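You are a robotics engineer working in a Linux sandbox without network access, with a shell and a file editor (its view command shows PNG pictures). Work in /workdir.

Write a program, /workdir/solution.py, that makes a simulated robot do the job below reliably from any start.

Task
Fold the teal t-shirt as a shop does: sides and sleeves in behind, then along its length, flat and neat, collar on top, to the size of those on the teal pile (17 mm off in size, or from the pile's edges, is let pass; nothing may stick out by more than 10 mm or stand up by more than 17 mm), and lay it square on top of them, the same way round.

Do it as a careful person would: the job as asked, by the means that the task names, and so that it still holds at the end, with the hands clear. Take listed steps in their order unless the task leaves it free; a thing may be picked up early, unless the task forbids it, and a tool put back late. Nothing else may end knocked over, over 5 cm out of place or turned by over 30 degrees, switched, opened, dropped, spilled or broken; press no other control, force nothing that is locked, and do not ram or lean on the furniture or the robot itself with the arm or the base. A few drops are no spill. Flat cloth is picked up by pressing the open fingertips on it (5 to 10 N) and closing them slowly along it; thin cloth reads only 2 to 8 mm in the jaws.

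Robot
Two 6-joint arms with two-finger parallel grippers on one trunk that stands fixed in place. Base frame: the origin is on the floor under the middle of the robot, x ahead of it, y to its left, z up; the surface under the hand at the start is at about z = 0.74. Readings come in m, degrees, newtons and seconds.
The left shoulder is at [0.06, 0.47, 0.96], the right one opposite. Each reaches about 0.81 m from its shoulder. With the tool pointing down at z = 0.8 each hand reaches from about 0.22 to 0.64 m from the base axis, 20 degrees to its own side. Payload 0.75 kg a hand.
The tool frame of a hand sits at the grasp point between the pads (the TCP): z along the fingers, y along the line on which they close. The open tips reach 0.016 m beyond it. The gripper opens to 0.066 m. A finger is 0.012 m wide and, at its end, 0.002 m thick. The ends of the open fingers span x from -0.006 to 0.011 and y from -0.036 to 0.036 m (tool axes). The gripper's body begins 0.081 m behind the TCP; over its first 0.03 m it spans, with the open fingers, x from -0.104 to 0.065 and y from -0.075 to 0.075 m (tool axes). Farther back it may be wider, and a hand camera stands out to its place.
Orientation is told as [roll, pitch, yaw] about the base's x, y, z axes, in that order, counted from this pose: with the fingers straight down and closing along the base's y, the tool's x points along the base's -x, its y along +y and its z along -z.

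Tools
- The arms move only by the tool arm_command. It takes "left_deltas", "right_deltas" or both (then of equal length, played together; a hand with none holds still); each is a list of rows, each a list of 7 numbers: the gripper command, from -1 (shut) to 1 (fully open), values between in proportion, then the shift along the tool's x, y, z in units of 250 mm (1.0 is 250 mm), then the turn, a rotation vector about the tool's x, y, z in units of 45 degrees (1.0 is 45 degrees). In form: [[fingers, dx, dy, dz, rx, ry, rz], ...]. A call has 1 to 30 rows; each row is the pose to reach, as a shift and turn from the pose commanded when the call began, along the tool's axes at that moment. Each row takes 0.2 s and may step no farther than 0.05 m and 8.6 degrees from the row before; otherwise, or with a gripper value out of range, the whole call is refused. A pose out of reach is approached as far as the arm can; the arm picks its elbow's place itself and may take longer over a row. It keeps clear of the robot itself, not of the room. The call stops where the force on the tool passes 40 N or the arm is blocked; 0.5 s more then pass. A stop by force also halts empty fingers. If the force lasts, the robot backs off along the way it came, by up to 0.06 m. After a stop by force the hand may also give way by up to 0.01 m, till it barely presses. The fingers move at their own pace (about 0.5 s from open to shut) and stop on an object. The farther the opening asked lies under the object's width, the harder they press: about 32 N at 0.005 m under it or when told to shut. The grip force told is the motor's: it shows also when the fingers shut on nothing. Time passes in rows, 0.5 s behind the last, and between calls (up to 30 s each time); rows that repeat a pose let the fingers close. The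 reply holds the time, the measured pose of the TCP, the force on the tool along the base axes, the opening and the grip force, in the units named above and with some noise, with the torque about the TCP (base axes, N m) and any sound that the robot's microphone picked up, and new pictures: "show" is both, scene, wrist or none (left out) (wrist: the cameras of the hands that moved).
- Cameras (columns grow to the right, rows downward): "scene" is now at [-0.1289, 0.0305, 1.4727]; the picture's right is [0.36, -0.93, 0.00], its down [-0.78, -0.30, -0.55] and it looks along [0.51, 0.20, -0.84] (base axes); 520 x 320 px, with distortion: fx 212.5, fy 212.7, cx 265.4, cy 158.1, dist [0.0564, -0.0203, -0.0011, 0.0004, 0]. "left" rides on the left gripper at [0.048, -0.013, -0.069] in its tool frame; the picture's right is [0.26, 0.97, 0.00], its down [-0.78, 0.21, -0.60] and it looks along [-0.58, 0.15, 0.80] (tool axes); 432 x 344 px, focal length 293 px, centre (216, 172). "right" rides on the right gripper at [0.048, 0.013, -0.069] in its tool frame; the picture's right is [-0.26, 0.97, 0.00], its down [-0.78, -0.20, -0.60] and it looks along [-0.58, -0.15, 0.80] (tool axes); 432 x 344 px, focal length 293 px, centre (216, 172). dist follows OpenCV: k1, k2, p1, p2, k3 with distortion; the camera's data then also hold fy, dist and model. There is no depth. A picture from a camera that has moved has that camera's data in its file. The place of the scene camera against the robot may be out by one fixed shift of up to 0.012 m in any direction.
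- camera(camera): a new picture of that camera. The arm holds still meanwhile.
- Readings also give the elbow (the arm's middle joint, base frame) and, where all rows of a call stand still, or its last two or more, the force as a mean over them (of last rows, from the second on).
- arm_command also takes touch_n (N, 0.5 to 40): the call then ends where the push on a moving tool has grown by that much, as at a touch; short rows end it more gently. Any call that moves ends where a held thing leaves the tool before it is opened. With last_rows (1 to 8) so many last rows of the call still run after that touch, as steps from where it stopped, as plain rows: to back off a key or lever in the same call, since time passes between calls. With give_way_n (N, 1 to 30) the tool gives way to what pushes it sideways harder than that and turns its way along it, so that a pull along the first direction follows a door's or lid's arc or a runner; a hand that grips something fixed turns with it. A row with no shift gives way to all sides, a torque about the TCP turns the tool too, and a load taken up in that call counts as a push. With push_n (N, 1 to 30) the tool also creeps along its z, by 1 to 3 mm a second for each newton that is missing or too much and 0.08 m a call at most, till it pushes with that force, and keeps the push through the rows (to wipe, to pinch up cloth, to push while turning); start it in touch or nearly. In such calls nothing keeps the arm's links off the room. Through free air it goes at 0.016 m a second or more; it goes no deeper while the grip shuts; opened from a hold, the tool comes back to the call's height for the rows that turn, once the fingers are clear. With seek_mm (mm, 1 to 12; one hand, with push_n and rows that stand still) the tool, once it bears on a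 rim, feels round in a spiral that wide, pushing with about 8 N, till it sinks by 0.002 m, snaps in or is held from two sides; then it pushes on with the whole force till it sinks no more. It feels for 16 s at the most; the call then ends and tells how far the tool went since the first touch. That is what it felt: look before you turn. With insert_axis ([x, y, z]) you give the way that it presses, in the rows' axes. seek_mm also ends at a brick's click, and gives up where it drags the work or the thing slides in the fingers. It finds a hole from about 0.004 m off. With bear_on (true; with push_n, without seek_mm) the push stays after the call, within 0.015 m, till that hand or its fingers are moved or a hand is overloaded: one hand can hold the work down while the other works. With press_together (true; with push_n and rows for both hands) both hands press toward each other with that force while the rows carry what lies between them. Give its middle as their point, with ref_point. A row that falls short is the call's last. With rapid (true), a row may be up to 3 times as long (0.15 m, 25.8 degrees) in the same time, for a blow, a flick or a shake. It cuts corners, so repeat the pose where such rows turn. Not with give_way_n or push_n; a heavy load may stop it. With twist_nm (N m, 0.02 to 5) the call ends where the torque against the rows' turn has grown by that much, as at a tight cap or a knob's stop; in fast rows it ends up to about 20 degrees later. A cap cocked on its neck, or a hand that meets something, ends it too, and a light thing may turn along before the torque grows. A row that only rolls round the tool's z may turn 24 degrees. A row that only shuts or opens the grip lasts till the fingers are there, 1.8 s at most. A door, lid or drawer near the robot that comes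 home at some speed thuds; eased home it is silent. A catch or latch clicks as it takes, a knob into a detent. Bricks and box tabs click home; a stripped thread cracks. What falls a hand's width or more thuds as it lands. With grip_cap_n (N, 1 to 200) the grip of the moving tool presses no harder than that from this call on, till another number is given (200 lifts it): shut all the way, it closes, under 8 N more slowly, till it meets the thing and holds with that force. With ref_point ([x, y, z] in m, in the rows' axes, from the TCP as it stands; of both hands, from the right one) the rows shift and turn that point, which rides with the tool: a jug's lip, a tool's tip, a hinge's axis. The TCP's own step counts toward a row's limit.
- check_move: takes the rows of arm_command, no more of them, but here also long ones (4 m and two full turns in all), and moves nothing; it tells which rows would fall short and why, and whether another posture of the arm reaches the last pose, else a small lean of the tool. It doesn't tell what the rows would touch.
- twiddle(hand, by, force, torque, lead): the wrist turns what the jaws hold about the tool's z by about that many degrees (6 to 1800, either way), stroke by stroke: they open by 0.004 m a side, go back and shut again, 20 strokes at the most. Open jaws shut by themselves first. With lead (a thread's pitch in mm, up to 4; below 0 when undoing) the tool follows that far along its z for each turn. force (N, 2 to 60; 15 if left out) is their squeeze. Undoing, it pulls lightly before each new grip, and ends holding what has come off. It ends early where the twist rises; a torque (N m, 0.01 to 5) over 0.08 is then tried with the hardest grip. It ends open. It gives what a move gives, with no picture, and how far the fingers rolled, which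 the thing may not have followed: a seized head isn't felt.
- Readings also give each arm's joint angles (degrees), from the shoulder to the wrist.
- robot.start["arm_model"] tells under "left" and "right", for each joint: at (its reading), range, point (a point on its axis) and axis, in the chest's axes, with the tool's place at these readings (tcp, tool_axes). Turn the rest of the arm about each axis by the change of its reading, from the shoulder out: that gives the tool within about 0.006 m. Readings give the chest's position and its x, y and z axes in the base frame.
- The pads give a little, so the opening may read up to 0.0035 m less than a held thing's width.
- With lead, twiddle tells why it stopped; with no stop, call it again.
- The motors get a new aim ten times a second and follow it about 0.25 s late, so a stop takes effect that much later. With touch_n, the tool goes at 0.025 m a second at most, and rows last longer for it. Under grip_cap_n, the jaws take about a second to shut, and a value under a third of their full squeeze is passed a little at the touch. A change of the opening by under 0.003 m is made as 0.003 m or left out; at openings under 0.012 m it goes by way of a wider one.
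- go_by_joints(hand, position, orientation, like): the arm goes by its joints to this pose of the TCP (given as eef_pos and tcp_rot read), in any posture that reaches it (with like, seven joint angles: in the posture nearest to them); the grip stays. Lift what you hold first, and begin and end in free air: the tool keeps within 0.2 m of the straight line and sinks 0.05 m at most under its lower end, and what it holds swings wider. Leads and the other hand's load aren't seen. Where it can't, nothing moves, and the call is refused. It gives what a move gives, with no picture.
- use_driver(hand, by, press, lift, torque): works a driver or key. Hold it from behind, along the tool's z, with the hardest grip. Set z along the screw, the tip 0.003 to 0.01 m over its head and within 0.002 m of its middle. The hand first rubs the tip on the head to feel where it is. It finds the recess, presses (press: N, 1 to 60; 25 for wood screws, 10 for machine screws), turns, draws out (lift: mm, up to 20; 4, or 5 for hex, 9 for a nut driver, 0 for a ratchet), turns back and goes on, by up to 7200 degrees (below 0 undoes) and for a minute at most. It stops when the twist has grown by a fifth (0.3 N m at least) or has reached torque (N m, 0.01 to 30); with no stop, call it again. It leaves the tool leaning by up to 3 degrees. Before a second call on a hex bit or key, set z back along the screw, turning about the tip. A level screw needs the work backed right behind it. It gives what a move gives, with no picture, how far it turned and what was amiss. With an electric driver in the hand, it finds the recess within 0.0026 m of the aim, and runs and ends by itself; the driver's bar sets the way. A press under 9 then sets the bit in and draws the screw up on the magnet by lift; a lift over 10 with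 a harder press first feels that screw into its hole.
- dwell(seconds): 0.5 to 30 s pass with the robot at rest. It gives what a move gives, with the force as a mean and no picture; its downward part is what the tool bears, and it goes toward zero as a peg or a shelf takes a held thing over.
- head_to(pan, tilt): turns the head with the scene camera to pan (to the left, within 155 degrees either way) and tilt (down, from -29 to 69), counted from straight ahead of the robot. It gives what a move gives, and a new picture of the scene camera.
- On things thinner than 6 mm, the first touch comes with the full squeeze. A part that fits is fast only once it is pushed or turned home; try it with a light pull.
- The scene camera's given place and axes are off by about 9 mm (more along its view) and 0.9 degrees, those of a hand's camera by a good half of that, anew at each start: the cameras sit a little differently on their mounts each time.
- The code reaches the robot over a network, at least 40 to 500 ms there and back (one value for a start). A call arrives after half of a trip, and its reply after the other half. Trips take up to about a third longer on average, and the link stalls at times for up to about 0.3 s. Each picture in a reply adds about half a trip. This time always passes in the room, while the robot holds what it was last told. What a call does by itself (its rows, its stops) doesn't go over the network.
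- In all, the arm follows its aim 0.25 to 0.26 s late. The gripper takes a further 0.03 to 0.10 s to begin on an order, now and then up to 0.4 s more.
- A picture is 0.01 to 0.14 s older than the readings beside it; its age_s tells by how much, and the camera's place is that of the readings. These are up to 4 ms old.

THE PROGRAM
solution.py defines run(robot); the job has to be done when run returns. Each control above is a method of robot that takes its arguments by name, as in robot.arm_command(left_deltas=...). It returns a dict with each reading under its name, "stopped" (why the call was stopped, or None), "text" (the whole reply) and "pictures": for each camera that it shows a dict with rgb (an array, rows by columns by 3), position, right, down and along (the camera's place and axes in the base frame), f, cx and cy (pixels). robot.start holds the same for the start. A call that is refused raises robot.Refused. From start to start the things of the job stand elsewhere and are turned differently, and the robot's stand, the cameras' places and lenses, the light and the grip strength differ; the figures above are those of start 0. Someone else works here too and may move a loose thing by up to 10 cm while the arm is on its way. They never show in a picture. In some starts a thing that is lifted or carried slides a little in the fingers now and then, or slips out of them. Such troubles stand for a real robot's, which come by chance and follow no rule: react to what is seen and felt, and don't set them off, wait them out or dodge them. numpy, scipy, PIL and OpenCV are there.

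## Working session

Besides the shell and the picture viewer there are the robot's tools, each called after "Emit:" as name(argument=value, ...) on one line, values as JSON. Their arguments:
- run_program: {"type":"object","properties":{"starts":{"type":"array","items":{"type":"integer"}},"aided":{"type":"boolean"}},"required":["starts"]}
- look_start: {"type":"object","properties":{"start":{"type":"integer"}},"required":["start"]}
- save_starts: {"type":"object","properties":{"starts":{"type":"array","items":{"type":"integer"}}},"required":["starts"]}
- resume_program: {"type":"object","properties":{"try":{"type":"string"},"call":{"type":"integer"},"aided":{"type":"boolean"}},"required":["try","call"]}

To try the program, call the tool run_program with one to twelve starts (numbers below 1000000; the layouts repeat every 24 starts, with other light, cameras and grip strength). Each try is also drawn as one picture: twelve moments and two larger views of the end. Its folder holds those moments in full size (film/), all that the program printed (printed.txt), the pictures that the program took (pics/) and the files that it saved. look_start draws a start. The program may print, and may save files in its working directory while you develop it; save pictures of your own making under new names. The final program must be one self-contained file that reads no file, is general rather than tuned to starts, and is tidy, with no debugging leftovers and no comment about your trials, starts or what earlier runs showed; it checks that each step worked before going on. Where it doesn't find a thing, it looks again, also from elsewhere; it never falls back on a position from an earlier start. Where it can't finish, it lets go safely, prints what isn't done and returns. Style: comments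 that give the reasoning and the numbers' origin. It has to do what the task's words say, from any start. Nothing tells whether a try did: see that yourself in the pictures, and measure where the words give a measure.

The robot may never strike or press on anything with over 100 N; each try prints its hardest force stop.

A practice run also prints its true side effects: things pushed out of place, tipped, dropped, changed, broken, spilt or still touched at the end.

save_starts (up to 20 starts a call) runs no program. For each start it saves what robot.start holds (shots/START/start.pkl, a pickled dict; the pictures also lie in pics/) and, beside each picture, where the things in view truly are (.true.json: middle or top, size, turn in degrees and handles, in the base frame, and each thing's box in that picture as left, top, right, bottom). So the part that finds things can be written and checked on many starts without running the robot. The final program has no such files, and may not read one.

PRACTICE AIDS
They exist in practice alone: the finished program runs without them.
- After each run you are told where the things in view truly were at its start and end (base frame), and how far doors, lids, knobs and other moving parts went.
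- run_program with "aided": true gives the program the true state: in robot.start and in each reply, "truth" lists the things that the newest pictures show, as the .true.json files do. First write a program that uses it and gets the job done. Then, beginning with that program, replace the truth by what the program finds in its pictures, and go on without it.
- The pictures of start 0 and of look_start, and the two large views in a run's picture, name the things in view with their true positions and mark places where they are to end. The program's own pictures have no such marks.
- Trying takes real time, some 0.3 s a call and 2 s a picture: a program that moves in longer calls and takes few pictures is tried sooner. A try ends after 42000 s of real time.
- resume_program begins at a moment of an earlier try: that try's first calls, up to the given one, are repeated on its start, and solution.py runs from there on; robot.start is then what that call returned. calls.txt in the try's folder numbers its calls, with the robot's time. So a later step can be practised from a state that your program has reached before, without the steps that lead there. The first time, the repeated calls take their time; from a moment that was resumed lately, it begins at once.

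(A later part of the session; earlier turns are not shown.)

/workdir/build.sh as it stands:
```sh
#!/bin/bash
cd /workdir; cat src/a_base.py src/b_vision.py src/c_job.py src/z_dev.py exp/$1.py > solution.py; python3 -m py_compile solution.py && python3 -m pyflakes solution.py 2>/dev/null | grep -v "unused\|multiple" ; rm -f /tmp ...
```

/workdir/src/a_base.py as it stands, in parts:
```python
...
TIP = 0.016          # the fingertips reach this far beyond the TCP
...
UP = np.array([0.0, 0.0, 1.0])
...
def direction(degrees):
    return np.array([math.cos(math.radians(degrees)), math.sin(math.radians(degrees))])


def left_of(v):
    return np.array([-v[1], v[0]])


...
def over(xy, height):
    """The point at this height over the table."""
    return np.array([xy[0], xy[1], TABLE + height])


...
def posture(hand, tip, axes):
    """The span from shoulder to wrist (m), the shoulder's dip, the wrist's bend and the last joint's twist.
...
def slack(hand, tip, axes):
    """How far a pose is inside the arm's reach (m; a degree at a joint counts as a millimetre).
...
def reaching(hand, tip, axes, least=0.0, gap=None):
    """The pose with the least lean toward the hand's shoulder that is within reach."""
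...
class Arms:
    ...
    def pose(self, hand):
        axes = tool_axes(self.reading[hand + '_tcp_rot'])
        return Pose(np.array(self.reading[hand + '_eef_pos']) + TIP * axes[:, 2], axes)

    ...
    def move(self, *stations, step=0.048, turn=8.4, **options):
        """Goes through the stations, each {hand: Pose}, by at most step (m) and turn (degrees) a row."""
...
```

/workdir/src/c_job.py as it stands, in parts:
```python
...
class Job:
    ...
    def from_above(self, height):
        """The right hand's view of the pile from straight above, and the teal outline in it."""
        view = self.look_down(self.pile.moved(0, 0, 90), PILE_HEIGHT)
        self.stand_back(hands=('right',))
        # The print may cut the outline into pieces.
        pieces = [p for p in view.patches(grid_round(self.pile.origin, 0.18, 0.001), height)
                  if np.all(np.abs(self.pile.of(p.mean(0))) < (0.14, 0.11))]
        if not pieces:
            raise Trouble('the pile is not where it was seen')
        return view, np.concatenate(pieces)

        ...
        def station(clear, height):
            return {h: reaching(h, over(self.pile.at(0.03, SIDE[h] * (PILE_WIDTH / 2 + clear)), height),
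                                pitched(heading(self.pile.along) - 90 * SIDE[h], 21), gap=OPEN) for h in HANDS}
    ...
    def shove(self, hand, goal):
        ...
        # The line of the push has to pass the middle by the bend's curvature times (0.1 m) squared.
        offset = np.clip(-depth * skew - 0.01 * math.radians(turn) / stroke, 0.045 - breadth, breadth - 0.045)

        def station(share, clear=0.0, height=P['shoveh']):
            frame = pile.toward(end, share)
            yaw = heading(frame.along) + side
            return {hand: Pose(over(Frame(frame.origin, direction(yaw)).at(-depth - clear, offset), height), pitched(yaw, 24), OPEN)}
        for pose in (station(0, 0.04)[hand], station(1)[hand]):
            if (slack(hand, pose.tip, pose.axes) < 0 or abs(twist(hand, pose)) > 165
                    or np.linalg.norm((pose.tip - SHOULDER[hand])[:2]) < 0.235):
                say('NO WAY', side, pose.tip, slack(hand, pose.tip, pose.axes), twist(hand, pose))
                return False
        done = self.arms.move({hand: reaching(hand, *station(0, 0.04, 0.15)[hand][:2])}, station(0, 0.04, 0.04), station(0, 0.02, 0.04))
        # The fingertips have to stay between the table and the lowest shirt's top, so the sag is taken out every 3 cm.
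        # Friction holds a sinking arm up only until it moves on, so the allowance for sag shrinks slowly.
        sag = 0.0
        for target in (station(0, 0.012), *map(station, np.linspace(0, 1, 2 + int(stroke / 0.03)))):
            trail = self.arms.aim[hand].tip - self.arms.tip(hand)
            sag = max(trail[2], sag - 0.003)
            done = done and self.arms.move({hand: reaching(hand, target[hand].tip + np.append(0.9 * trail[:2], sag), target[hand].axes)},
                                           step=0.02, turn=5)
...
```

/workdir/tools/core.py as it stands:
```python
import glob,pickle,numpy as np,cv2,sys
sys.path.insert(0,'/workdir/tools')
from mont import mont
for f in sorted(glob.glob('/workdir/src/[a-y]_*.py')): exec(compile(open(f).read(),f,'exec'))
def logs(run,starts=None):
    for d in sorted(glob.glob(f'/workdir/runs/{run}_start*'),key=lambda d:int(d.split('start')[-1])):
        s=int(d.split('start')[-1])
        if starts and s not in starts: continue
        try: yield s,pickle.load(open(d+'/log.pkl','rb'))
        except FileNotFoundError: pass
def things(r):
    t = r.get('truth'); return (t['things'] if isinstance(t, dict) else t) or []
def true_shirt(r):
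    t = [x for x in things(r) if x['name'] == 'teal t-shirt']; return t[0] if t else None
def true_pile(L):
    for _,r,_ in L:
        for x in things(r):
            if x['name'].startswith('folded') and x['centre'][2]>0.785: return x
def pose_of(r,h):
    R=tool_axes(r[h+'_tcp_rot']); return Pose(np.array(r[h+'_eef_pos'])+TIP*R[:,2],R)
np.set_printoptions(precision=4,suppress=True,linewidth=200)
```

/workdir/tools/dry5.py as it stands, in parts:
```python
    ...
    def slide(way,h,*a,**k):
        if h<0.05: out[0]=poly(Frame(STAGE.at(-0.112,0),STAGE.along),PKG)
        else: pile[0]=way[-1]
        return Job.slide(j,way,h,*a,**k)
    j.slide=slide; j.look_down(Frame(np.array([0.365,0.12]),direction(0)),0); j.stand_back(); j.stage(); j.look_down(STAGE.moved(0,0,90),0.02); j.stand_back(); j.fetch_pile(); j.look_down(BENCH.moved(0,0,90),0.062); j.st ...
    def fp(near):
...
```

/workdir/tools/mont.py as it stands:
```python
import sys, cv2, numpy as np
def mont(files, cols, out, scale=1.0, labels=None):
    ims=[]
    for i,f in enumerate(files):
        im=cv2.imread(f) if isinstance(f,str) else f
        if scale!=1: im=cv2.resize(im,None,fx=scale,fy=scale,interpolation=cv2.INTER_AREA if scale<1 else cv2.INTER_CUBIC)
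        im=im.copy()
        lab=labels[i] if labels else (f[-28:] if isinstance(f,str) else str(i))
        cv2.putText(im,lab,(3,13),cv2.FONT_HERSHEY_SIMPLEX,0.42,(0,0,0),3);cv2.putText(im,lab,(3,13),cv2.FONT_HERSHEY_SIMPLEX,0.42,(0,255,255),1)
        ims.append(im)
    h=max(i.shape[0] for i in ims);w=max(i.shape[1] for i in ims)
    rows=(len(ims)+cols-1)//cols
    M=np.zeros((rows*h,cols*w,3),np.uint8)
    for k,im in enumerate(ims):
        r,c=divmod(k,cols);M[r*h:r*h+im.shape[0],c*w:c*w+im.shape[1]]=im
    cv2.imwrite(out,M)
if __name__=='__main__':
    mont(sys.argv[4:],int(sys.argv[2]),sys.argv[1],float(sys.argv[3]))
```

```bash
cd /workdir && cat src/z_dev.py exp/p3.py; cat tools/dry.py
```

```text
# ======================= development harness (not part of the final program)
import inspect, pickle, time, os
LOGF = open('log.txt', 'w')
def say(*a): print(*[np.round(x, 4).tolist() if isinstance(x, np.ndarray) else x for x in a], file=LOGF, flush=True)
def things(r):
    t = r.get('truth'); return (t['things'] if isinstance(t, dict) else t) or []
def true_shirt(r):
    t = [x for x in things(r) if x['name'] == 'teal t-shirt']; return t[0] if t else None
def variant(batch):
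    for k in range(100):
        try: os.close(os.open(f'/tmp/variant_{batch}_{k}', os.O_CREAT | os.O_EXCL)); return k
        except FileExistsError: pass
class Tap:
    def __init__(s, robot):
        s.r = robot; s.start = robot.start; s.Refused = robot.Refused; s.t0 = time.time(); s.log = [('start', dict(robot.start), None)]; s.notes = []
    def __getattr__(s, name):
        def call(**kw):
            f = inspect.currentframe().f_back; names = []; arms = None
            while f and f.f_code.co_name not in ('run', 'core_run'):
                if f.f_code.co_name == 'move': arms = f.f_locals.get('self'); rows = f.f_locals['rows']; last = f.f_locals['last']
                elif not f.f_code.co_name.startswith(('<', 'wrapped')): names.append(f.f_code.co_name)
                f = f.f_back
            r = getattr(s.r, name)(**kw)
            hs = [h for h in HANDS if h + '_deltas' in kw]
            tag = '.'.join(names[::-1]) + ('!' if 'push_n' in kw else '') + ' ' + ('both' if len(hs) == 2 else hs[0] if hs else name)
            s.log.append((tag, dict(r), {h: tuple(rows[h][last]) for h in hs} if arms else None))
            say(f"[{len(s.log)-1}] {tag} t={r.get('time_s')} real={time.time()-s.t0:.0f}", r.get('stopped') or '', [l for l in r['text'].split('\n') if 'reach' in l or 'sound' in l] or '')
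            for h in hs:
                R = tool_axes(r[h + '_tcp_rot']); tip = np.array(r[h + '_eef_pos']) + TIP * R[:, 2]
                m = min(slack(h, p.tip, p.axes) for p in rows[h][1:])
                say('    ', h, 'tip', tip, r[h + '_tcp_rot'], 'err', np.round(1000 * (tip - rows[h][last].tip)).astype(int), 'F', r[h + '_contact_force'], 'gap', r[h + '_finger_gap'], f'!!slack {m:.3f}' if m < -0.002 else '', f"!!j7 {r[h+'_joint angles'][6]}" if abs(r[h+'_joint angles'][6])>168 else '')
            t = true_shirt(r)
            if t: say('     shirt', t['own_corners'], t['neck'], t['top_z'])
            return r
        return call
    def save(s): pickle.dump(s.log, open('log.pkl', 'wb'))

import glob
def resumed(robot,run):
    for d in glob.glob(f'/workdir/runs/{run}_start*'):
        if f"t={robot.start['time_s']} " not in open(d+'/log.txt').read(): continue
        for i,(t,r,c) in enumerate(pickle.load(open(d+'/log.pkl','rb'))):
            if r['time_s']==robot.start['time_s'] and np.allclose(r['left_eef_pos'],robot.start['left_eef_pos'],atol=0.0006) and np.allclose(r['right_eef_pos'],robot.start['right_eef_pos'],atol=0.0006):
                j=Job(robot); j.correction,p=pickle.load(open(d+'/state.pkl','rb')); j.pile=Frame(*p)
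                pickle.dump((j.correction,tuple(j.pile)),open('state.pkl','wb'))
                if c: j.arms.aim.update({h:Pose(*p) for h,p in c.items()})
                j.arms.reading=r
                return j,int(d.split('start')[-1]),t
def tell(j,tag=''):
    r=j.arms.reading; T=true_shirt(r); p=[x for x in things(r) if x['name'].startswith('fold') and x['centre'][2]>0.785]
    if T and p:
        f=Frame(np.array(p[0]['centre'][:2]),direction(p[0]['yaw']+90)); c=np.array(T['corners'])
        say('TELL',tag,p[0]['centre'],p[0]['yaw'],np.round(1000*np.c_[f.of(c),c[:,2]-0.802]).astype(int).tolist(),T['top_z'])
def slabs(j,tag):
    S=sorted([x for x in things(j.arms.reading) if x['name'].startswith('fold')],key=lambda x:-x['centre'][2])
    say('SLABS',tag,[(x['centre'][0],x['centre'][1],x['yaw']+90) for x in S])
def scan(j,place,height=0.02,back=True):
    axes = pitched(bearing('right', place) - 150, -37)
    camera = axes @ np.array([0.048, 0.013, -0.069 - TIP]); side=np.append(axes[:2,1],0)
    for k in (-1,1):
        st={'right': Pose(over(place, height + 0.33) - camera+0.04*k*side+0.03*np.append(unit(axes[:2,0]),0)*-1, axes, OPEN)}
        j.arms.move(st,st,st,show='wrist')
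    if back: j.stand_back()
def _spy(name):
    f=getattr(Job,name)
    def wrapped(self,*a,**k):
        r=f(self,*a,**k); say('  >',name,*[x for x in a if isinstance(x,str)],*([a[1].place] if name=='corner_close_up' else []),'->',short(r)); return r
    setattr(Job,name,wrapped)
def short(r):
    if isinstance(r,Frame): return f"F({r.origin[0]:.3f},{r.origin[1]:.3f},{heading(r.along):.1f})"
    if isinstance(r,tuple): return ' '.join(short(x) for x in r)
    return str(np.round(r,4)) if isinstance(r,(float,np.ndarray)) else str(r)
for n in ('corner_close_up','rectangle','body_frame','folded'): _spy(n)
def run(robot):
    t=Tap(robot)
    try: job(t)
    except Trouble as e: say('TROUBLE',e); print('TROUBLE',e)
    finally: t.save()
P=dict(span=0.285,span2=0.305,pull=0.025,nfold=0.08,nhem=0.088,fold=0.0725,hemfold=0.074,fsweep=0.03,bite=0.010,lat=0.014,lpitch=26,back=0.195,short=0.016,sweep=0.03,hemroll=7,end=0.013,out=0.225,lean=15,shoveh=0.011)
def first_side(j):
    j.attempt(j.spread); j.attempt(j.pinch_open_side,2); j.lay_crosswise(); j.fold_near_side(); j.smooth()
    say('HALFOK',j.half_folded())
def pats(j):
    f=j.pile
    def st(a,c,h): return {'right':reaching('right',over(f.at(a,c),PILE_HEIGHT+h),pitched(heading(f.along)),0,OPEN)}
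    j.arms.move(st(0.03,0.04,0.1))
    for a,c in ((0.03,0.04),(0.03,-0.04),(-0.02,0),(-0.095,0.04),(-0.095,-0.04)):
        j.arms.move(st(a,c,0.06),st(a,c,0.008),st(a,c,0.008),step=0.035); z=j.arms.tip('right')[2]-0.802; F=j.arms.reading['right_contact_force']
        j.arms.move(st(a,c,0.07),st(a,c,0.07),step=0.04)
        say('PAT',a,c,round(1000*z),F,round(1000*(true_shirt(j.arms.reading)['top_z']-0.802)))
def job(robot):
    v=variant('p3'); j=Job(robot); say('variant',v,P)
    j.calibrate(); j.find_pile(); j.home=j.pile
    pickle.dump((j.correction,tuple(j.pile)),open('state.pkl','wb'))
    j.make_room(); first_side(j); j.attempt(j.fold_far_side,2)
    j.look_down(Frame(np.array([0.37,0.12]),direction(0)),0.0); j.stand_back()
    j.attempt(j.fold_length,2); j.stage(); j.look_down(STAGE.moved(0,0,90),0.02); j.stand_back()
    j.find_pile(j.pile.origin); j.fetch_pile(); slabs(j,'fetched'); sight=j.sight_pile(); say('SIGHT',short(sight))
    j.attempt(j.turn_onto_pile,1); slabs(j,'laid'); out,fix=j.overhang(sight)
    if v%2: j.nudge()
    else:
        say('FIX',fix); j.slide([j.pile,j.pile.moved(*fix)],PILE_HEIGHT+0.035,3,part=0.004)
    tell(j,'squared'); slabs(j,'squared'); j.overhang(sight)
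    pats(j); j.overhang(sight); tell(j,'patted'); j.note_laid()
    j.return_pile(); slabs(j,'home'); tell(j,'end')
# dry run of the later steps with made-up perception; flags joint limits and hand-hand clearance
import sys; sys.path.insert(0,'tools')
exec(open('tools/core.py').read())
import inspect,re,os
exec(re.match(r'P=.*',open(f'exp/{sys.argv[1]}.py').read()).group(0))
say=lambda *a:None; tell=say; short=str
if len(sys.argv)>2:
  for s,L in logs('043',[0]):
    for t,r,c in L[-3:]+L[5:7]:
        for h in HANDS: p=pose_of(r,h); print(np.round(posture(h,p.tip,p.axes),2),r[h+'_joint angles'])
def cloud(p):
    pts=[(x,y,z) for x in (-0.104,-0.05,0,0.065) for y in (-0.075,0,0.075) for z in (-0.081,-0.111) if not (abs(y)>0 and x<-0.06)]+[(0.065,0,-0.056)]+[(0,0,z) for z in (-0.15,-0.2)]
    return p.tip-TIP*p.axes[:,2]+np.array(pts)@p.axes.T
def inside(q,p):
    l=(q-(p.tip-TIP*p.axes[:,2]))@p.axes
    d=np.maximum(np.maximum(np.array([-0.05,-0.075,-0.2])-l,l-np.array([0.065,0.075,-0.081])),0); return np.linalg.norm(d,axis=1).min()
class Mock:
    def __init__(s):
        s.start=dict(pickle.load(open('shots/0/start.pkl','rb'))); s.r=dict(s.start); s.worst={}
    def arm_command(s,show=None,**kw):
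        f=inspect.currentframe().f_back; rows=f.f_locals['rows']; first,last=f.f_locals['first'],f.f_locals['last']; names=[]
        while f.f_back: names.append(f.f_code.co_name); f=f.f_back
        tag='.'.join(n for n in names[::-1] if n not in('move','go'))
        w=s.worst.setdefault(tag,dict(slack=1,j7=0,bend=180,gap=1,near=1,low=1))
        now={h:pose_of(s.r,h) for h in HANDS}
        for i in range(first+1,last+1):
            for h in rows:
                p=rows[h][i]; now[h]=p; sp,d,b,t=posture(h,p.tip,p.axes)
                w['slack']=min(w['slack'],slack(h,p.tip,p.axes)); w['j7']=max(w['j7'],abs(t)); w['bend']=min(w['bend'],b)
                w['near']=min(w['near'],np.linalg.norm((p.tip-SHOULDER[h])[:2])); w['low']=min(w['low'],cloud(p)[:,2].min()-TABLE)
            g=min(inside(cloud(now['left']),now['right']),inside(cloud(now['right']),now['left'])); w['gap']=min(w['gap'],g)
            if os.environ.get('V') and re.search(os.environ['V'],tag) and s.v and i%2==0: print(tag[-14:],*[f"{h[0]} {np.round(now[h].tip,3)} z{np.round(now[h].axes[:2,2],2)} {np.round(posture(h,now[h].tip,now[h].axes)[2:])}" for h in HANDS],round(g,3))
        for h in rows:
            p=rows[h][last]; s.r[h+'_eef_pos']=p.tip-TIP*p.axes[:,2]; s.r[h+'_tcp_rot']=Rotation.from_matrix(p.axes@np.diag([-1.,1,-1])).as_euler('xyz',degrees=True)
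            s.r[h+'_finger_gap']=max(p.gap,0.003)
        s.r.update(stopped=None,text=''); return dict(s.r)
def poly(f,pts):
    pts=np.array([f.at(*p) for p in pts]); return np.concatenate([np.linspace(a,b,int(np.linalg.norm(a-b)/0.002)+1) for a,b in zip(pts,np.roll(pts,-1,0))])
def go(home,psi,dy=0):
    j=Job(M); j.pile=j.home=home; j.stand_back(); j.corner_close_up=lambda h,c:c.place
    f=Frame(np.array([0.335,0.13+dy]),direction(psi))
    out=[poly(f,[(0,0.05),(0.03,0.16),(0.095,0.245),(0.17,0.2),(0.15,0.1625),(0.44,0.1625),(0.44,-0.095),(0.02,-0.095),(0,-0.05)])]
    j.shirt=lambda *a:out[0]
    st={'pile':home,'pkg':None}
    def slide(way,height,*a,**k):
        st['pile' if height>0.05 else 'pkg']=way[-1]; return Job.slide(j,way,height,*a,**k)
    j.slide=slide
    def folded(height,near=None):
        if height<0.03: return Frame(st['pkg'].at(0.015,0),st['pkg'].along)
        fr=inspect.currentframe().f_back.f_back
        if 'end' in fr.f_locals and fr.f_code.co_name=='shove': st['pile']=fr.f_locals['end']
        return st['pile']
    j.folded=folded
    j.make_room(); j.fold_far_side()
    out[0]=poly(f,[(0,0.05),(0.02,0.09),(0.44,0.075),(0.44,-0.095),(0.02,-0.095),(0,-0.05)])
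    carry=j.carry
    def c2(*a,**k):
        carry(*a,**k); out[0]=poly(f,[(0.05,0.09),(0.24-P['back'],0.075),(0.24-P['back'],-0.095),(0.05,-0.095)])
    j.carry=c2; st['pkg']=j.fold_length(); j.carry=carry
    j.stage(st['pkg'].origin); j.fetch_pile(); j.tow_onto_pile()
    try: j.return_pile()
    except Trouble as e: print(e)
    return st
M=Mock()
H=[(0.45,-0.39,-4),(0.5,-0.49,-1),(0.357,-0.59,-27),(0.54,-0.53,12),(0.473,-0.405,33),(0.427,-0.647,-22),(0.325,-0.515,20),(0.545,-0.595,-29),(0.4,-0.423,-29),(0.579,-0.627,-22),(0.392,-0.64,13),(0.354,-0.384,8),(0.58,-0.38,-33),(0.32,-0.38,-33),(0.58,-0.65,33)]
for i,(x,y,h) in enumerate(H):
    M.v=i==int(os.environ.get('I',1)); st=go(Frame(np.array([x,y]),direction(h)),P['psi']+(-5,0,5)[i%3],(-0.01,0.005)[i%2]); print((x,y,h),np.round(1000*(st['pile'].origin-[x,y])),round(heading(st['pile'].along)-h),end=' | ')
print('\npkg')
for t,w in M.worst.items(): print(f'{t:50s}',{k:round(float(v),3) for k,v in w.items()})
```

```bash
cd /workdir && sed -i 's/else: pile\[0\]=way\[-1\]/else: pile[0]=way[-1] if len(a)>1 else BENCH/' tools/dry5.py && ./build.sh p3 && python3 tools/dry5.py p3 2>&1 | tail -50; ls /tmp/variant_* 2>/dev/null | tail -3
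```

```text
NO WAY -90 [ 0.3878 -0.0555  0.751 ] -0.004942978012772344 146.6519841611267
Traceback (most recent call last):
  File "/workdir/tools/dry5.py", line 24, in <module>
    j.find_pile=fp; say=print; j.return_pile(); say=lambda *a:None
                               ~~~~~~~~~~~~~^^
  File "/workdir/src/c_job.py", line 658, in return_pile
    raise Trouble('the pile is not back in its place')
Trouble: the pile is not back in its place
/tmp/variant_t2_0
/tmp/variant_t2_1
/tmp/variant_t2_2
```

```bash
cd /workdir && python3 - <<'E'
import re
s=open('src/c_job.py').read()
s=s.replace("if (slack(hand, pose.tip, pose.axes) < 0 or abs","if (slack(hand, pose.tip, pose.axes) < -0.015 or abs")
s=s.replace("done = self.arms.move({hand: reaching(hand, *station(0, 0.04, 0.15)[hand][:2])}, station(0, 0.04, 0.04), station(0, 0.02, 0.04))",
"done = self.arms.move(*({hand: reaching(hand, *station(0, clear, height)[hand][:2])} for clear, height in ((0.04, 0.15), (0.04, 0.04), (0.02, 0.04))))")
open('src/c_job.py','w').write(s)
E
./build.sh p3 && python3 tools/dry5.py p3 2>&1 | tail -50
```

```text
SHOVE -90 Frame(origin=array([ 0.3526, -0.4536]), along=array([0.8794, 0.4762])) Frame(origin=array([ 0.3526, -0.4536]), along=array([0.8794, 0.4762]))
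SHOVE -90 Frame(origin=array([ 0.3567, -0.496 ]), along=array([0.8387, 0.5446])) Frame(origin=array([ 0.3567, -0.496 ]), along=array([0.8387, 0.5446]))
SHOVE -90 Frame(origin=array([ 0.4365, -0.4593]), along=array([ 0.909 , -0.4168])) Frame(origin=array([ 0.4365, -0.4593]), along=array([ 0.909 , -0.4168]))
SHOVE 0 Frame(origin=array([ 0.58, -0.6 ]), along=array([ 0.8387, -0.5446])) Frame(origin=array([ 0.58, -0.6 ]), along=array([ 0.8387, -0.5446]))
stand_back                                         {'slack': 0.014, 'j7': 117.543, 'bend': 63.074, 'gap': 0.233, 'near': 0.241, 'low': 0.3}
smooth.press                                       {'slack': 0.018, 'j7': 22.723, 'bend': 37.325, 'gap': 0.152, 'near': 0.256, 'low': 0.086}
smooth.press.stand_back                            {'slack': 0.022, 'j7': 23.41, 'bend': 44.909, 'gap': 0.177, 'near': 0.241, 'low': 0.131}
fold_far_side.pinch                                {'slack': 0.002, 'j7': 124.97, 'bend': 63.02, 'gap': 0.197, 'near': 0.26, 'low': 0.081}
fold_far_side.carry                                {'slack': 0.004, 'j7': 155.225, 'bend': 21.671, 'gap': 0.161, 'near': 0.302, 'low': 0.082}
fold_far_side.let_go.stand_back                    {'slack': 0.029, 'j7': 157.988, 'bend': 21.695, 'gap': 0.173, 'near': 0.226, 'low': 0.083}
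fold_length.pinch                                  {'slack': 0.015, 'j7': 56.459, 'bend': 45.309, 'gap': 0.028, 'near': 0.245, 'low': 0.047}
fold_length.c2.carry                               {'slack': 0.005, 'j7': 65.127, 'bend': 21.948, 'gap': 0.003, 'near': 0.458, 'low': 0.068}
fold_length.let_go.stand_back                      {'slack': 0.005, 'j7': 67.582, 'bend': 19.162, 'gap': 0.0, 'near': 0.241, 'low': 0.069}
look_down                                          {'slack': -0.123, 'j7': 133.578, 'bend': 64.206, 'gap': 0.243, 'near': 0.253, 'low': 0.282}
stage.slide.slide.press                            {'slack': 0.017, 'j7': 111.519, 'bend': 17.318, 'gap': 0.01, 'near': 0.247, 'low': 0.078}
stage.slide.slide.press.stand_back                 {'slack': 0.021, 'j7': 77.749, 'bend': 25.522, 'gap': 0.052, 'near': 0.241, 'low': 0.126}
fetch_pile.slide.slide.press                       {'slack': 0.004, 'j7': 98.032, 'bend': 23.928, 'gap': 0.017, 'near': 0.246, 'low': 0.115}
fetch_pile.slide.slide.press.stand_back            {'slack': 0.004, 'j7': 75.138, 'bend': 33.791, 'gap': 0.044, 'near': 0.241, 'low': 0.173}
turn_onto_pile                                     {'slack': 0.014, 'j7': 157.065, 'bend': 43.793, 'gap': 0.069, 'near': 0.24, 'low': 0.194}
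turn_onto_pile.pinch                               {'slack': 0.006, 'j7': 154.726, 'bend': 49.673, 'gap': 0.06, 'near': 0.316, 'low': 0.08}
turn_onto_pile.carry                               {'slack': 0.006, 'j7': 157.145, 'bend': 20.062, 'gap': 0.049, 'near': 0.297, 'low': 0.114}
turn_onto_pile.let_go.stand_back                   {'slack': 0.017, 'j7': 159.515, 'bend': 20.316, 'gap': 0.049, 'near': 0.232, 'low': 0.149}
nudge                                              {'slack': 0.005, 'j7': 106.277, 'bend': 36.913, 'gap': 0.114, 'near': 0.251, 'low': 0.07}
nudge.stand_back                                   {'slack': 0.009, 'j7': 103.289, 'bend': 39.49, 'gap': 0.176, 'near': 0.241, 'low': 0.089}
slide.press                                        {'slack': 0.006, 'j7': 64.579, 'bend': 28.019, 'gap': 0.036, 'near': 0.248, 'low': 0.146}
slide.press.stand_back                             {'slack': 0.006, 'j7': 64.579, 'bend': 37.319, 'gap': 0.061, 'near': 0.241, 'low': 0.187}
return_pile.shove                                  {'slack': 0.005, 'j7': 152.399, 'bend': 17.99, 'gap': 0.332, 'near': 0.244, 'low': 0.05}
return_pile.shove.stand_back                       {'slack': 0.023, 'j7': 148.027, 'bend': 19.904, 'gap': 0.572, 'near': 0.241, 'low': 0.055}
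```

```bash
cd /workdir && V=look_down python3 tools/dry5.py p3 2>&1 | grep look_down | head -70; python3 - <<'E'
exec(open('/workdir/tools/core.py').read())
RC=np.array([0.048, 0.013, -0.069]); RA=np.array([[-0.26, 0.97, 0.0], [-0.78, -0.2, -0.6], [-0.58, -0.15, 0.8]])
for o,h,H in (((0.37,0.12),0,0),((0.36,0.1),75,0.02),((0.375,-0.19),90,0.062),((0.375,-0.19),0,0.062),((0.375,-0.19),-90,0.062),((0.375,-0.19),180,0.062),((0.36,0.1),-15,0.02),((0.36,0.1),-105,0.02)):
    a=direction(h); aimed=np.column_stack([np.append(a,0),np.append(-left_of(a),0),-UP]); axes=aimed@Rotation.from_matrix(RA).as_matrix()
    tip=over(o,H+0.37)-axes@(RC-TIP*UP)
    print(o,h,np.round(tip,3),np.round(axes[:,2],2),np.round(posture('right',tip,axes),3),round(slack('right',tip,axes),3))
E
```

```text
look_down l [0.3  0.45 1.12] z[ 0.4  -0.14] [83. 23.] r [ 0.309 -0.361  1.103] z[0.3  0.17] [81. 16.] 0.68
look_down l [0.3  0.45 1.12] z[ 0.4  -0.14] [83. 23.] r [ 0.319 -0.272  1.085] z[0.2  0.22] [79. 44.] 0.59
look_down l [0.3  0.45 1.12] z[ 0.4  -0.14] [83. 23.] r [ 0.328 -0.183  1.069] z[0.11 0.28] [76. 65.] 0.499
look_down l [0.3  0.45 1.12] z[ 0.4  -0.14] [83. 23.] r [ 0.338 -0.093  1.052] z[0.05 0.37] [73. 84.] 0.421
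look_down l [0.3  0.45 1.12] z[ 0.4  -0.14] [83. 23.] r [ 0.348 -0.004  1.036] z[0.01 0.46] [ 70. 102.] 0.357
look_down l [0.3  0.45 1.12] z[ 0.4  -0.14] [83. 23.] r [0.359 0.086 1.02 ] z[-0.    0.55] [ 70. 121.] 0.309
look_down l [0.3  0.45 1.12] z[ 0.4  -0.14] [83. 23.] r [0.365 0.131 1.012] z[0.  0.6] [ 77. 134.] 0.278
look_down l [0.3  0.45 1.12] z[ 0.4  -0.14] [83. 23.] r [ 0.308 -0.358  1.104] z[0.24 0.13] [85.  7.] 0.664
look_down l [0.3  0.45 1.12] z[ 0.4  -0.14] [83. 23.] r [ 0.316 -0.266  1.089] z[0.07 0.12] [90. 23.] 0.576
look_down l [0.3  0.45 1.12] z[ 0.4  -0.14] [83. 23.] r [ 0.324 -0.174  1.074] z[-0.11  0.11] [97. 34.] 0.493
look_down l [0.3  0.45 1.12] z[ 0.4  -0.14] [83. 23.] r [ 0.333 -0.082  1.06 ] z[-0.27  0.12] [109.  46.] 0.409
look_down l [0.3  0.45 1.12] z[ 0.4  -0.14] [83. 23.] r [0.341 0.01  1.046] z[-0.43  0.13] [123.  62.] 0.321
look_down l [0.3  0.45 1.12] z[ 0.4  -0.14] [83. 23.] r [0.349 0.103 1.032] z[-0.58  0.16] [119.  70.] 0.243
look_down l [0.3  0.45 1.12] z[ 0.4  -0.14] [83. 23.] r [0.349 0.103 1.031] z[-0.48  0.34] [109.  61.] 0.265
look_down l [0.3  0.45 1.12] z[ 0.4  -0.14] [83. 23.] r [0.349 0.103 1.031] z[-0.39  0.52] [98. 52.] 0.291
look_down l [0.3  0.45 1.12] z[ 0.4  -0.14] [83. 23.] r [0.349 0.103 1.032] z[-0.31  0.68] [78. 35.] 0.316
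look_down l [0.3  0.45 1.12] z[ 0.4  -0.14] [83. 23.] r [ 0.316 -0.385  1.107] z[0.15 0.1 ] [92. -3.] 0.689
look_down l [0.3  0.45 1.12] z[ 0.4  -0.14] [83. 23.] r [ 0.332 -0.32   1.095] z[-0.11  0.06] [103.   8.] 0.626
look_down l [0.3  0.45 1.12] z[ 0.4  -0.14] [83. 23.] r [ 0.348 -0.255  1.084] z[-0.37  0.03] [116.  18.] 0.569
look_down l [0.3  0.45 1.12] z[ 0.4  -0.14] [83. 23.] r [ 0.364 -0.19   1.074] z[-0.6  0. ] [135.  33.] 0.516
look_down l [0.3  0.45 1.12] z[ 0.4  -0.14] [83. 23.] r [ 0.364 -0.19   1.074] z[-0.45  0.14] [118.  22.] 0.523
look_down                                          {'slack': -0.123, 'j7': 133.578, 'bend': 64.206, 'gap': 0.243, 'near': 0.253, 'low': 0.282}
(0.37, 0.12) 0 [0.37  0.131 1.012] [ 0.   0.6 -0.8] [  0.608  56.943  80.328 134.169] -0.008
(0.36, 0.1) 75 [0.349 0.103 1.032] [-0.58  0.16 -0.8 ] [  0.723  58.863 119.155  69.651] -0.123
(0.375, -0.19) 90 [ 0.364 -0.19   1.074] [-0.6  0.  -0.8] [  0.59   36.673 134.704  32.504] -0.012
(0.375, -0.19) 0 [ 0.375 -0.179  1.074] [ 0.   0.6 -0.8] [ 0.456 -1.124 71.899 96.147] 0.051
(0.375, -0.19) -90 [ 0.386 -0.19   1.074] [ 0.6 -0.  -0.8] [   0.447   -3.218   67.392 -132.368] 0.056
(0.375, -0.19) 180 [ 0.375 -0.201  1.074] [-0.  -0.6 -0.8] [  0.584  33.81  130.283 -66.912] -0.007
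(0.36, 0.1) -15 [0.363 0.111 1.032] [ 0.16  0.58 -0.8 ] [  0.583  38.357  63.679 148.134] 0.017
(0.36, 0.1) -105 [0.371 0.097 1.032] [ 0.58 -0.16 -0.8 ] [   0.675   57.408  105.671 -119.506] -0.075
```

```bash
cd /workdir && sed -i 's/self.look_down(self.pile.moved(0, 0, 90), PILE_HEIGHT)/self.look_down(self.pile.moved(0, 0, -90), PILE_HEIGHT)/' src/c_job.py && sed -i 's/j.look_down(STAGE.moved(0,0,90),0.02)/j.look_down(STAGE,0.02)/' exp/p3.py tools/dry5.py && sed -i 's/j.look_down(BENCH.moved(0,0,90),0.062)/j.look_down(BENCH.moved(0,0,-90),0.062)/' tools/dry5.py && ./build.sh p3 && python3 tools/dry5.py p3 2>&1 | grep look_down; python3 -c "import ast;ast.parse(open('solution.py').read())"
```

```text
look_down                                          {'slack': -0.005, 'j7': 148.134, 'bend': 62.567, 'gap': 0.278, 'near': 0.246, 'low': 0.282}
```

Emit:
run_program(starts=[144,145,146,147,148,149,150,151,152,153,154,155], aided=true)

```text
start 144: the program ran to its end; ended at 301 s after 107 calls; force stops 0; side effects: none; picture: runs/065_start144/film.png
truly, at the start (base frame, m): teal t-shirt middle [0.423, 0.073, 0.768], its own corners (two of the hem, then the upper outer ends) [[0.37, 0.112, 0.742], [0.367, 0.02, 0.742], [0.386, -0.016, 0.741], [0.41, 0.166, 0.741]], the middle of its top edge [0.51, 0.02, 0.742], 21% lying open; folded teal t-shirt middle [0.45, -0.392, 0.792], turned -94.0 degrees; folded teal t-shirt middle [0.453, -0.401, 0.771], turned -93.0 degrees; folded teal t-shirt middle [0.458, -0.397, 0.75], turned -95.0 degrees
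truly, at the end (base frame, m): teal t-shirt middle [0.388, -0.392, 0.814], its own corners (two of the hem, then the upper outer ends) [[0.496, -0.327, 0.815], [0.443, -0.5, 0.813], [0.465, -0.362, 0.823], [0.402, -0.444, 0.81]], the middle of its top edge [0.491, -0.427, 0.804], 28% lying open; folded teal t-shirt middle [0.405, -0.394, 0.792], turned -104.0 degrees; folded teal t-shirt middle [0.407, -0.408, 0.771], turned -102.0 degrees; folded teal t-shirt middle [0.412, -0.403, 0.75], turned -103.0 degrees
TROUBLE the pile is not back in its place

start 145: the program ran to its end; ended at 338 s after 143 calls; force stops 1, the hardest at 52 N; side effects: none; picture: runs/065_start145/film.png
truly, at the start (base frame, m): teal t-shirt middle [0.398, 0.022, 0.768], its own corners (two of the hem, then the upper outer ends) [[0.335, 0.039, 0.742], [0.365, -0.048, 0.742], [0.395, -0.075, 0.741], [0.353, 0.104, 0.741]], the middle of its top edge [0.498, 0.003, 0.742], 21% lying open
truly, at the end (base frame, m): teal t-shirt middle [0.484, -0.47, 0.814], its own corners (two of the hem, then the upper outer ends) [[0.589, -0.387, 0.812], [0.553, -0.511, 0.815], [0.542, -0.421, 0.815], [0.497, -0.527, 0.819]], the middle of its top edge [0.595, -0.469, 0.804], 27% lying open; folded teal t-shirt middle [0.51, -0.467, 0.792], turned -89.0 degrees; folded teal t-shirt middle [0.516, -0.472, 0.771], turned -88.0 degrees; folded teal t-shirt middle [0.514, -0.467, 0.75], turned -90.0 degrees

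start 146: the program ran to its end; ended at 364 s after 127 calls; force stops 0; side effects: tee pile was pushed out of place; souvenir tee is still touched; picture: runs/065_start146/film.png
truly, at the start (base frame, m): teal t-shirt middle [0.386, -0.03, 0.768], its own corners (two of the hem, then the upper outer ends) [[0.321, -0.022, 0.742], [0.363, -0.104, 0.742], [0.397, -0.125, 0.741], [0.329, 0.045, 0.741]], the middle of its top edge [0.487, -0.034, 0.742], 20% lying open; folded teal t-shirt middle [0.357, -0.592, 0.792], turned -117.0 degrees; folded teal t-shirt middle [0.356, -0.596, 0.771], turned -116.0 degrees; folded teal t-shirt middle [0.363, -0.593, 0.75], turned -119.0 degrees
truly, at the end (base frame, m): teal t-shirt middle [0.295, -0.552, 0.814], its own corners (two of the hem, then the upper outer ends) [[0.437, -0.544, 0.81], [0.335, -0.639, 0.813], [0.339, -0.523, 0.825], [0.274, -0.603, 0.812]], the middle of its top edge [0.383, -0.608, 0.804], 27% lying open; folded teal t-shirt middle [0.312, -0.571, 0.792], turned -123.0 degrees; folded teal t-shirt middle [0.311, -0.571, 0.771], turned -121.0 degrees; folded teal t-shirt middle [0.318, -0.567, 0.75], turned -121.0 degrees
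TROUBLE the pile is not back in its place

start 147: the program ran to its end; ended at 428 s after 178 calls; force stops 0; side effects: none; picture: runs/065_start147/film.png
truly, at the start (base frame, m): teal t-shirt middle [0.446, -0.095, 0.768], its own corners (two of the hem, then the upper outer ends) [[0.388, -0.065, 0.742], [0.399, -0.156, 0.742], [0.423, -0.189, 0.741], [0.419, -0.006, 0.741]], the middle of its top edge [0.54, -0.135, 0.742], 21% lying open
truly, at the end (base frame, m): teal t-shirt middle [0.416, -0.531, 0.814], its own corners (two of the hem, then the upper outer ends) [[0.46, -0.409, 0.777], [0.489, -0.559, 0.814], [0.432, -0.497, 0.82], [0.485, -0.54, 0.81]], the middle of its top edge [0.526, -0.53, 0.804], 29% lying open; folded teal t-shirt middle [0.432, -0.523, 0.792], turned -79.0 degrees; folded teal t-shirt middle [0.44, -0.519, 0.771], turned -77.0 degrees; folded teal t-shirt middle [0.443, -0.518, 0.75], turned -79.0 degrees

start 148: the program ran to its end; ended at 318 s after 119 calls; force stops 1, the hardest at 48 N; side effects: tee pile was pushed out of place; picture: runs/065_start148/film.png
truly, at the start (base frame, m): teal t-shirt middle [0.535, -0.14, 0.768], its own corners (two of the hem, then the upper outer ends) [[0.474, -0.116, 0.742], [0.494, -0.206, 0.742], [0.521, -0.236, 0.741], [0.499, -0.054, 0.741]], the middle of its top edge [0.632, -0.17, 0.742], 20% lying open; folded teal t-shirt middle [0.541, -0.53, 0.792], turned -78.0 degrees; folded teal t-shirt middle [0.547, -0.531, 0.771], turned -77.0 degrees; folded teal t-shirt middle [0.551, -0.524, 0.75], turned -79.0 degrees
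truly, at the end (base frame, m): teal t-shirt middle [0.43, -0.451, 0.813], its own corners (two of the hem, then the upper outer ends) [[0.548, -0.408, 0.808], [0.485, -0.536, 0.809], [0.506, -0.411, 0.818], [0.431, -0.505, 0.812]], the middle of its top edge [0.531, -0.508, 0.804], 29% lying open; folded teal t-shirt middle [0.461, -0.463, 0.792], turned -109.0 degrees; folded teal t-shirt middle [0.455, -0.464, 0.771], turned -112.0 degrees; folded teal t-shirt middle [0.458, -0.455, 0.75], turned -114.0 degrees
TROUBLE the pile is not back in its place

start 149: the program ran to its end; ended at 323 s after 127 calls; force stops 0; side effects: none; picture: runs/065_start149/film.png
truly, at the start (base frame, m): teal t-shirt middle [0.4, -0.067, 0.768], its own corners (two of the hem, then the upper outer ends) [[0.336, -0.052, 0.742], [0.369, -0.138, 0.742], [0.4, -0.164, 0.741], [0.352, 0.013, 0.741]], the middle of its top edge [0.501, -0.083, 0.742], 20% lying open
truly, at the end (base frame, m): teal t-shirt middle [0.403, -0.656, 0.813], its own corners (two of the hem, then the upper outer ends) [[0.449, -0.533, 0.773], [0.505, -0.699, 0.807], [0.434, -0.595, 0.824], [0.461, -0.69, 0.813]], the middle of its top edge [0.513, -0.642, 0.804], 29% lying open; folded teal t-shirt middle [0.419, -0.648, 0.792], turned -76.0 degrees; folded teal t-shirt middle [0.426, -0.649, 0.771], turned -76.0 degrees; folded teal t-shirt middle [0.43, -0.637, 0.75], turned -77.0 degrees

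start 150: the program ran to its end; ended at 334 s after 129 calls; force stops 0; side effects: none; picture: runs/065_start150/film.png
truly, at the start (base frame, m): teal t-shirt middle [0.457, 0.142, 0.768], its own corners (two of the hem, then the upper outer ends) [[0.392, 0.152, 0.742], [0.431, 0.069, 0.742], [0.465, 0.046, 0.741], [0.403, 0.218, 0.741]], the middle of its top edge [0.558, 0.134, 0.742], 21% lying open; folded teal t-shirt middle [0.473, -0.405, 0.792], turned -57.0 degrees; folded teal t-shirt middle [0.479, -0.413, 0.771], turned -56.0 degrees; folded teal t-shirt middle [0.48, -0.405, 0.75], turned -59.0 degrees
truly, at the end (base frame, m): teal t-shirt middle [0.435, -0.414, 0.814], its own corners (two of the hem, then the upper outer ends) [[0.497, -0.327, 0.807], [0.553, -0.429, 0.805], [0.447, -0.34, 0.823], [0.484, -0.453, 0.811]], the middle of its top edge [0.538, -0.371, 0.804], 28% lying open; folded teal t-shirt middle [0.461, -0.396, 0.792], turned -62.0 degrees; folded teal t-shirt middle [0.465, -0.4, 0.771], turned -61.0 degrees; folded teal t-shirt middle [0.467, -0.396, 0.75], turned -60.0 degrees

start 151: the program ran to its end; ended at 328 s after 125 calls; force stops 1, the hardest at 41 N; side effects: tee pile was pushed out of place; picture: runs/065_start151/film.png
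truly, at the start (base frame, m): teal t-shirt middle [0.464, -0.069, 0.768], its own corners (two of the hem, then the upper outer ends) [[0.412, -0.03, 0.742], [0.407, -0.121, 0.742], [0.425, -0.158, 0.741], [0.454, 0.023, 0.741]], the middle of its top edge [0.549, -0.125, 0.742], 20% lying open
truly, at the end (base frame, m): teal t-shirt middle [0.379, -0.558, 0.814], its own corners (two of the hem, then the upper outer ends) [[0.482, -0.554, 0.81], [0.418, -0.675, 0.821], [0.456, -0.557, 0.823], [0.396, -0.604, 0.808]], the middle of its top edge [0.463, -0.626, 0.804], 29% lying open; folded teal t-shirt middle [0.397, -0.568, 0.792], turned -120.0 degrees; folded teal t-shirt middle [0.396, -0.565, 0.771], turned -118.0 degrees; folded teal t-shirt middle [0.397, -0.56, 0.75], turned -116.0 degrees
TROUBLE the pile is not back in its place

start 152: the program ran to its end; ended at 278 s after 88 calls; force stops 0; side effects: tee pile was pushed out of place; picture: runs/065_start152/film.png
truly, at the start (base frame, m): teal t-shirt middle [0.381, -0.036, 0.768], its own corners (two of the hem, then the upper outer ends) [[0.33, 0.005, 0.742], [0.321, -0.086, 0.742], [0.338, -0.123, 0.741], [0.373, 0.057, 0.741]], the middle of its top edge [0.464, -0.095, 0.742], 20% lying open
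truly, at the end (base frame, m): teal t-shirt middle [0.379, 0.078, 0.752], its own corners (two of the hem, then the upper outer ends) [[0.289, 0.162, 0.742], [0.274, 0.062, 0.744], [0.371, 0.153, 0.745], [0.364, 0.041, 0.756]], the middle of its top edge [0.277, 0.084, 0.742], 28% lying open; folded teal t-shirt middle [0.375, -0.211, 0.792], turned -81.0 degrees; folded teal t-shirt middle [0.379, -0.208, 0.771], turned -79.0 degrees
TROUBLE the pile does not slide

start 153: the program ran to its end; ended at 365 s after 130 calls; force stops 0; side effects: none; picture: runs/065_start153/film.png
truly, at the start (base frame, m): teal t-shirt middle [0.358, -0.017, 0.768], its own corners (two of the hem, then the upper outer ends) [[0.307, 0.025, 0.742], [0.298, -0.067, 0.742], [0.315, -0.104, 0.741], [0.351, 0.076, 0.741]], the middle of its top edge [0.441, -0.076, 0.742], 21% lying open; folded teal t-shirt middle [0.545, -0.595, 0.792], turned -119.0 degrees; folded teal t-shirt middle [0.542, -0.598, 0.771], turned -118.0 degrees; folded teal t-shirt middle [0.55, -0.596, 0.75], turned -120.0 degrees
truly, at the end (base frame, m): teal t-shirt middle [0.545, -0.554, 0.814], its own corners (two of the hem, then the upper outer ends) [[0.644, -0.542, 0.805], [0.572, -0.646, 0.817], [0.618, -0.548, 0.821], [0.547, -0.61, 0.818]], the middle of its top edge [0.636, -0.627, 0.804], 30% lying open

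start 154: the program ran to its end; ended at 305 s after 117 calls; force stops 0; side effects: tee pile was pushed out of place; picture: runs/065_start154/film.png
truly, at the start (base frame, m): teal t-shirt middle [0.392, 0.057, 0.768], its own corners (two of the hem, then the upper outer ends) [[0.333, 0.086, 0.742], [0.345, -0.005, 0.742], [0.37, -0.037, 0.741], [0.364, 0.146, 0.741]], the middle of its top edge [0.486, 0.018, 0.742], 20% lying open; folded teal t-shirt middle [0.401, -0.423, 0.792], turned -119.0 degrees; folded teal t-shirt middle [0.398, -0.426, 0.771], turned -118.0 degrees; folded teal t-shirt middle [0.406, -0.424, 0.75], turned -121.0 degrees
truly, at the end (base frame, m): teal t-shirt middle [0.343, -0.392, 0.813], its own corners (two of the hem, then the upper outer ends) [[0.451, -0.397, 0.809], [0.363, -0.529, 0.796], [0.415, -0.383, 0.815], [0.343, -0.433, 0.812]], the middle of its top edge [0.418, -0.476, 0.804], 31% lying open; folded teal t-shirt middle [0.357, -0.395, 0.792], turned -127.0 degrees; folded teal t-shirt middle [0.356, -0.397, 0.771], turned -125.0 degrees; folded teal t-shirt middle [0.362, -0.396, 0.75], turned -127.0 degrees
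TROUBLE the pile is not back in its place

start 155: the program ran to its end; ended at 341 s after 128 calls; force stops 0; side effects: none; picture: runs/065_start155/film.png
truly, at the start (base frame, m): teal t-shirt middle [0.446, 0.076, 0.768], its own corners (two of the hem, then the upper outer ends) [[0.381, 0.069, 0.742], [0.44, -0.001, 0.742], [0.478, -0.015, 0.741], [0.375, 0.136, 0.741]], the middle of its top edge [0.546, 0.094, 0.742], 20% lying open; folded teal t-shirt middle [0.354, -0.384, 0.792], turned -82.0 degrees; folded teal t-shirt middle [0.36, -0.385, 0.771], turned -81.0 degrees; folded teal t-shirt middle [0.365, -0.379, 0.75], turned -84.0 degrees
truly, at the end (base frame, m): teal t-shirt middle [0.343, -0.391, 0.812], its own corners (two of the hem, then the upper outer ends) [[0.427, -0.299, 0.809], [0.448, -0.475, 0.8], [0.387, -0.333, 0.813], [0.366, -0.416, 0.807]], the middle of its top edge [0.457, -0.406, 0.804], 31% lying open; folded teal t-shirt middle [0.364, -0.381, 0.792], turned -84.0 degrees; folded teal t-shirt middle [0.371, -0.377, 0.771], turned -84.0 degrees; folded teal t-shirt middle [0.374, -0.357, 0.75], turned -82.0 degrees
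```

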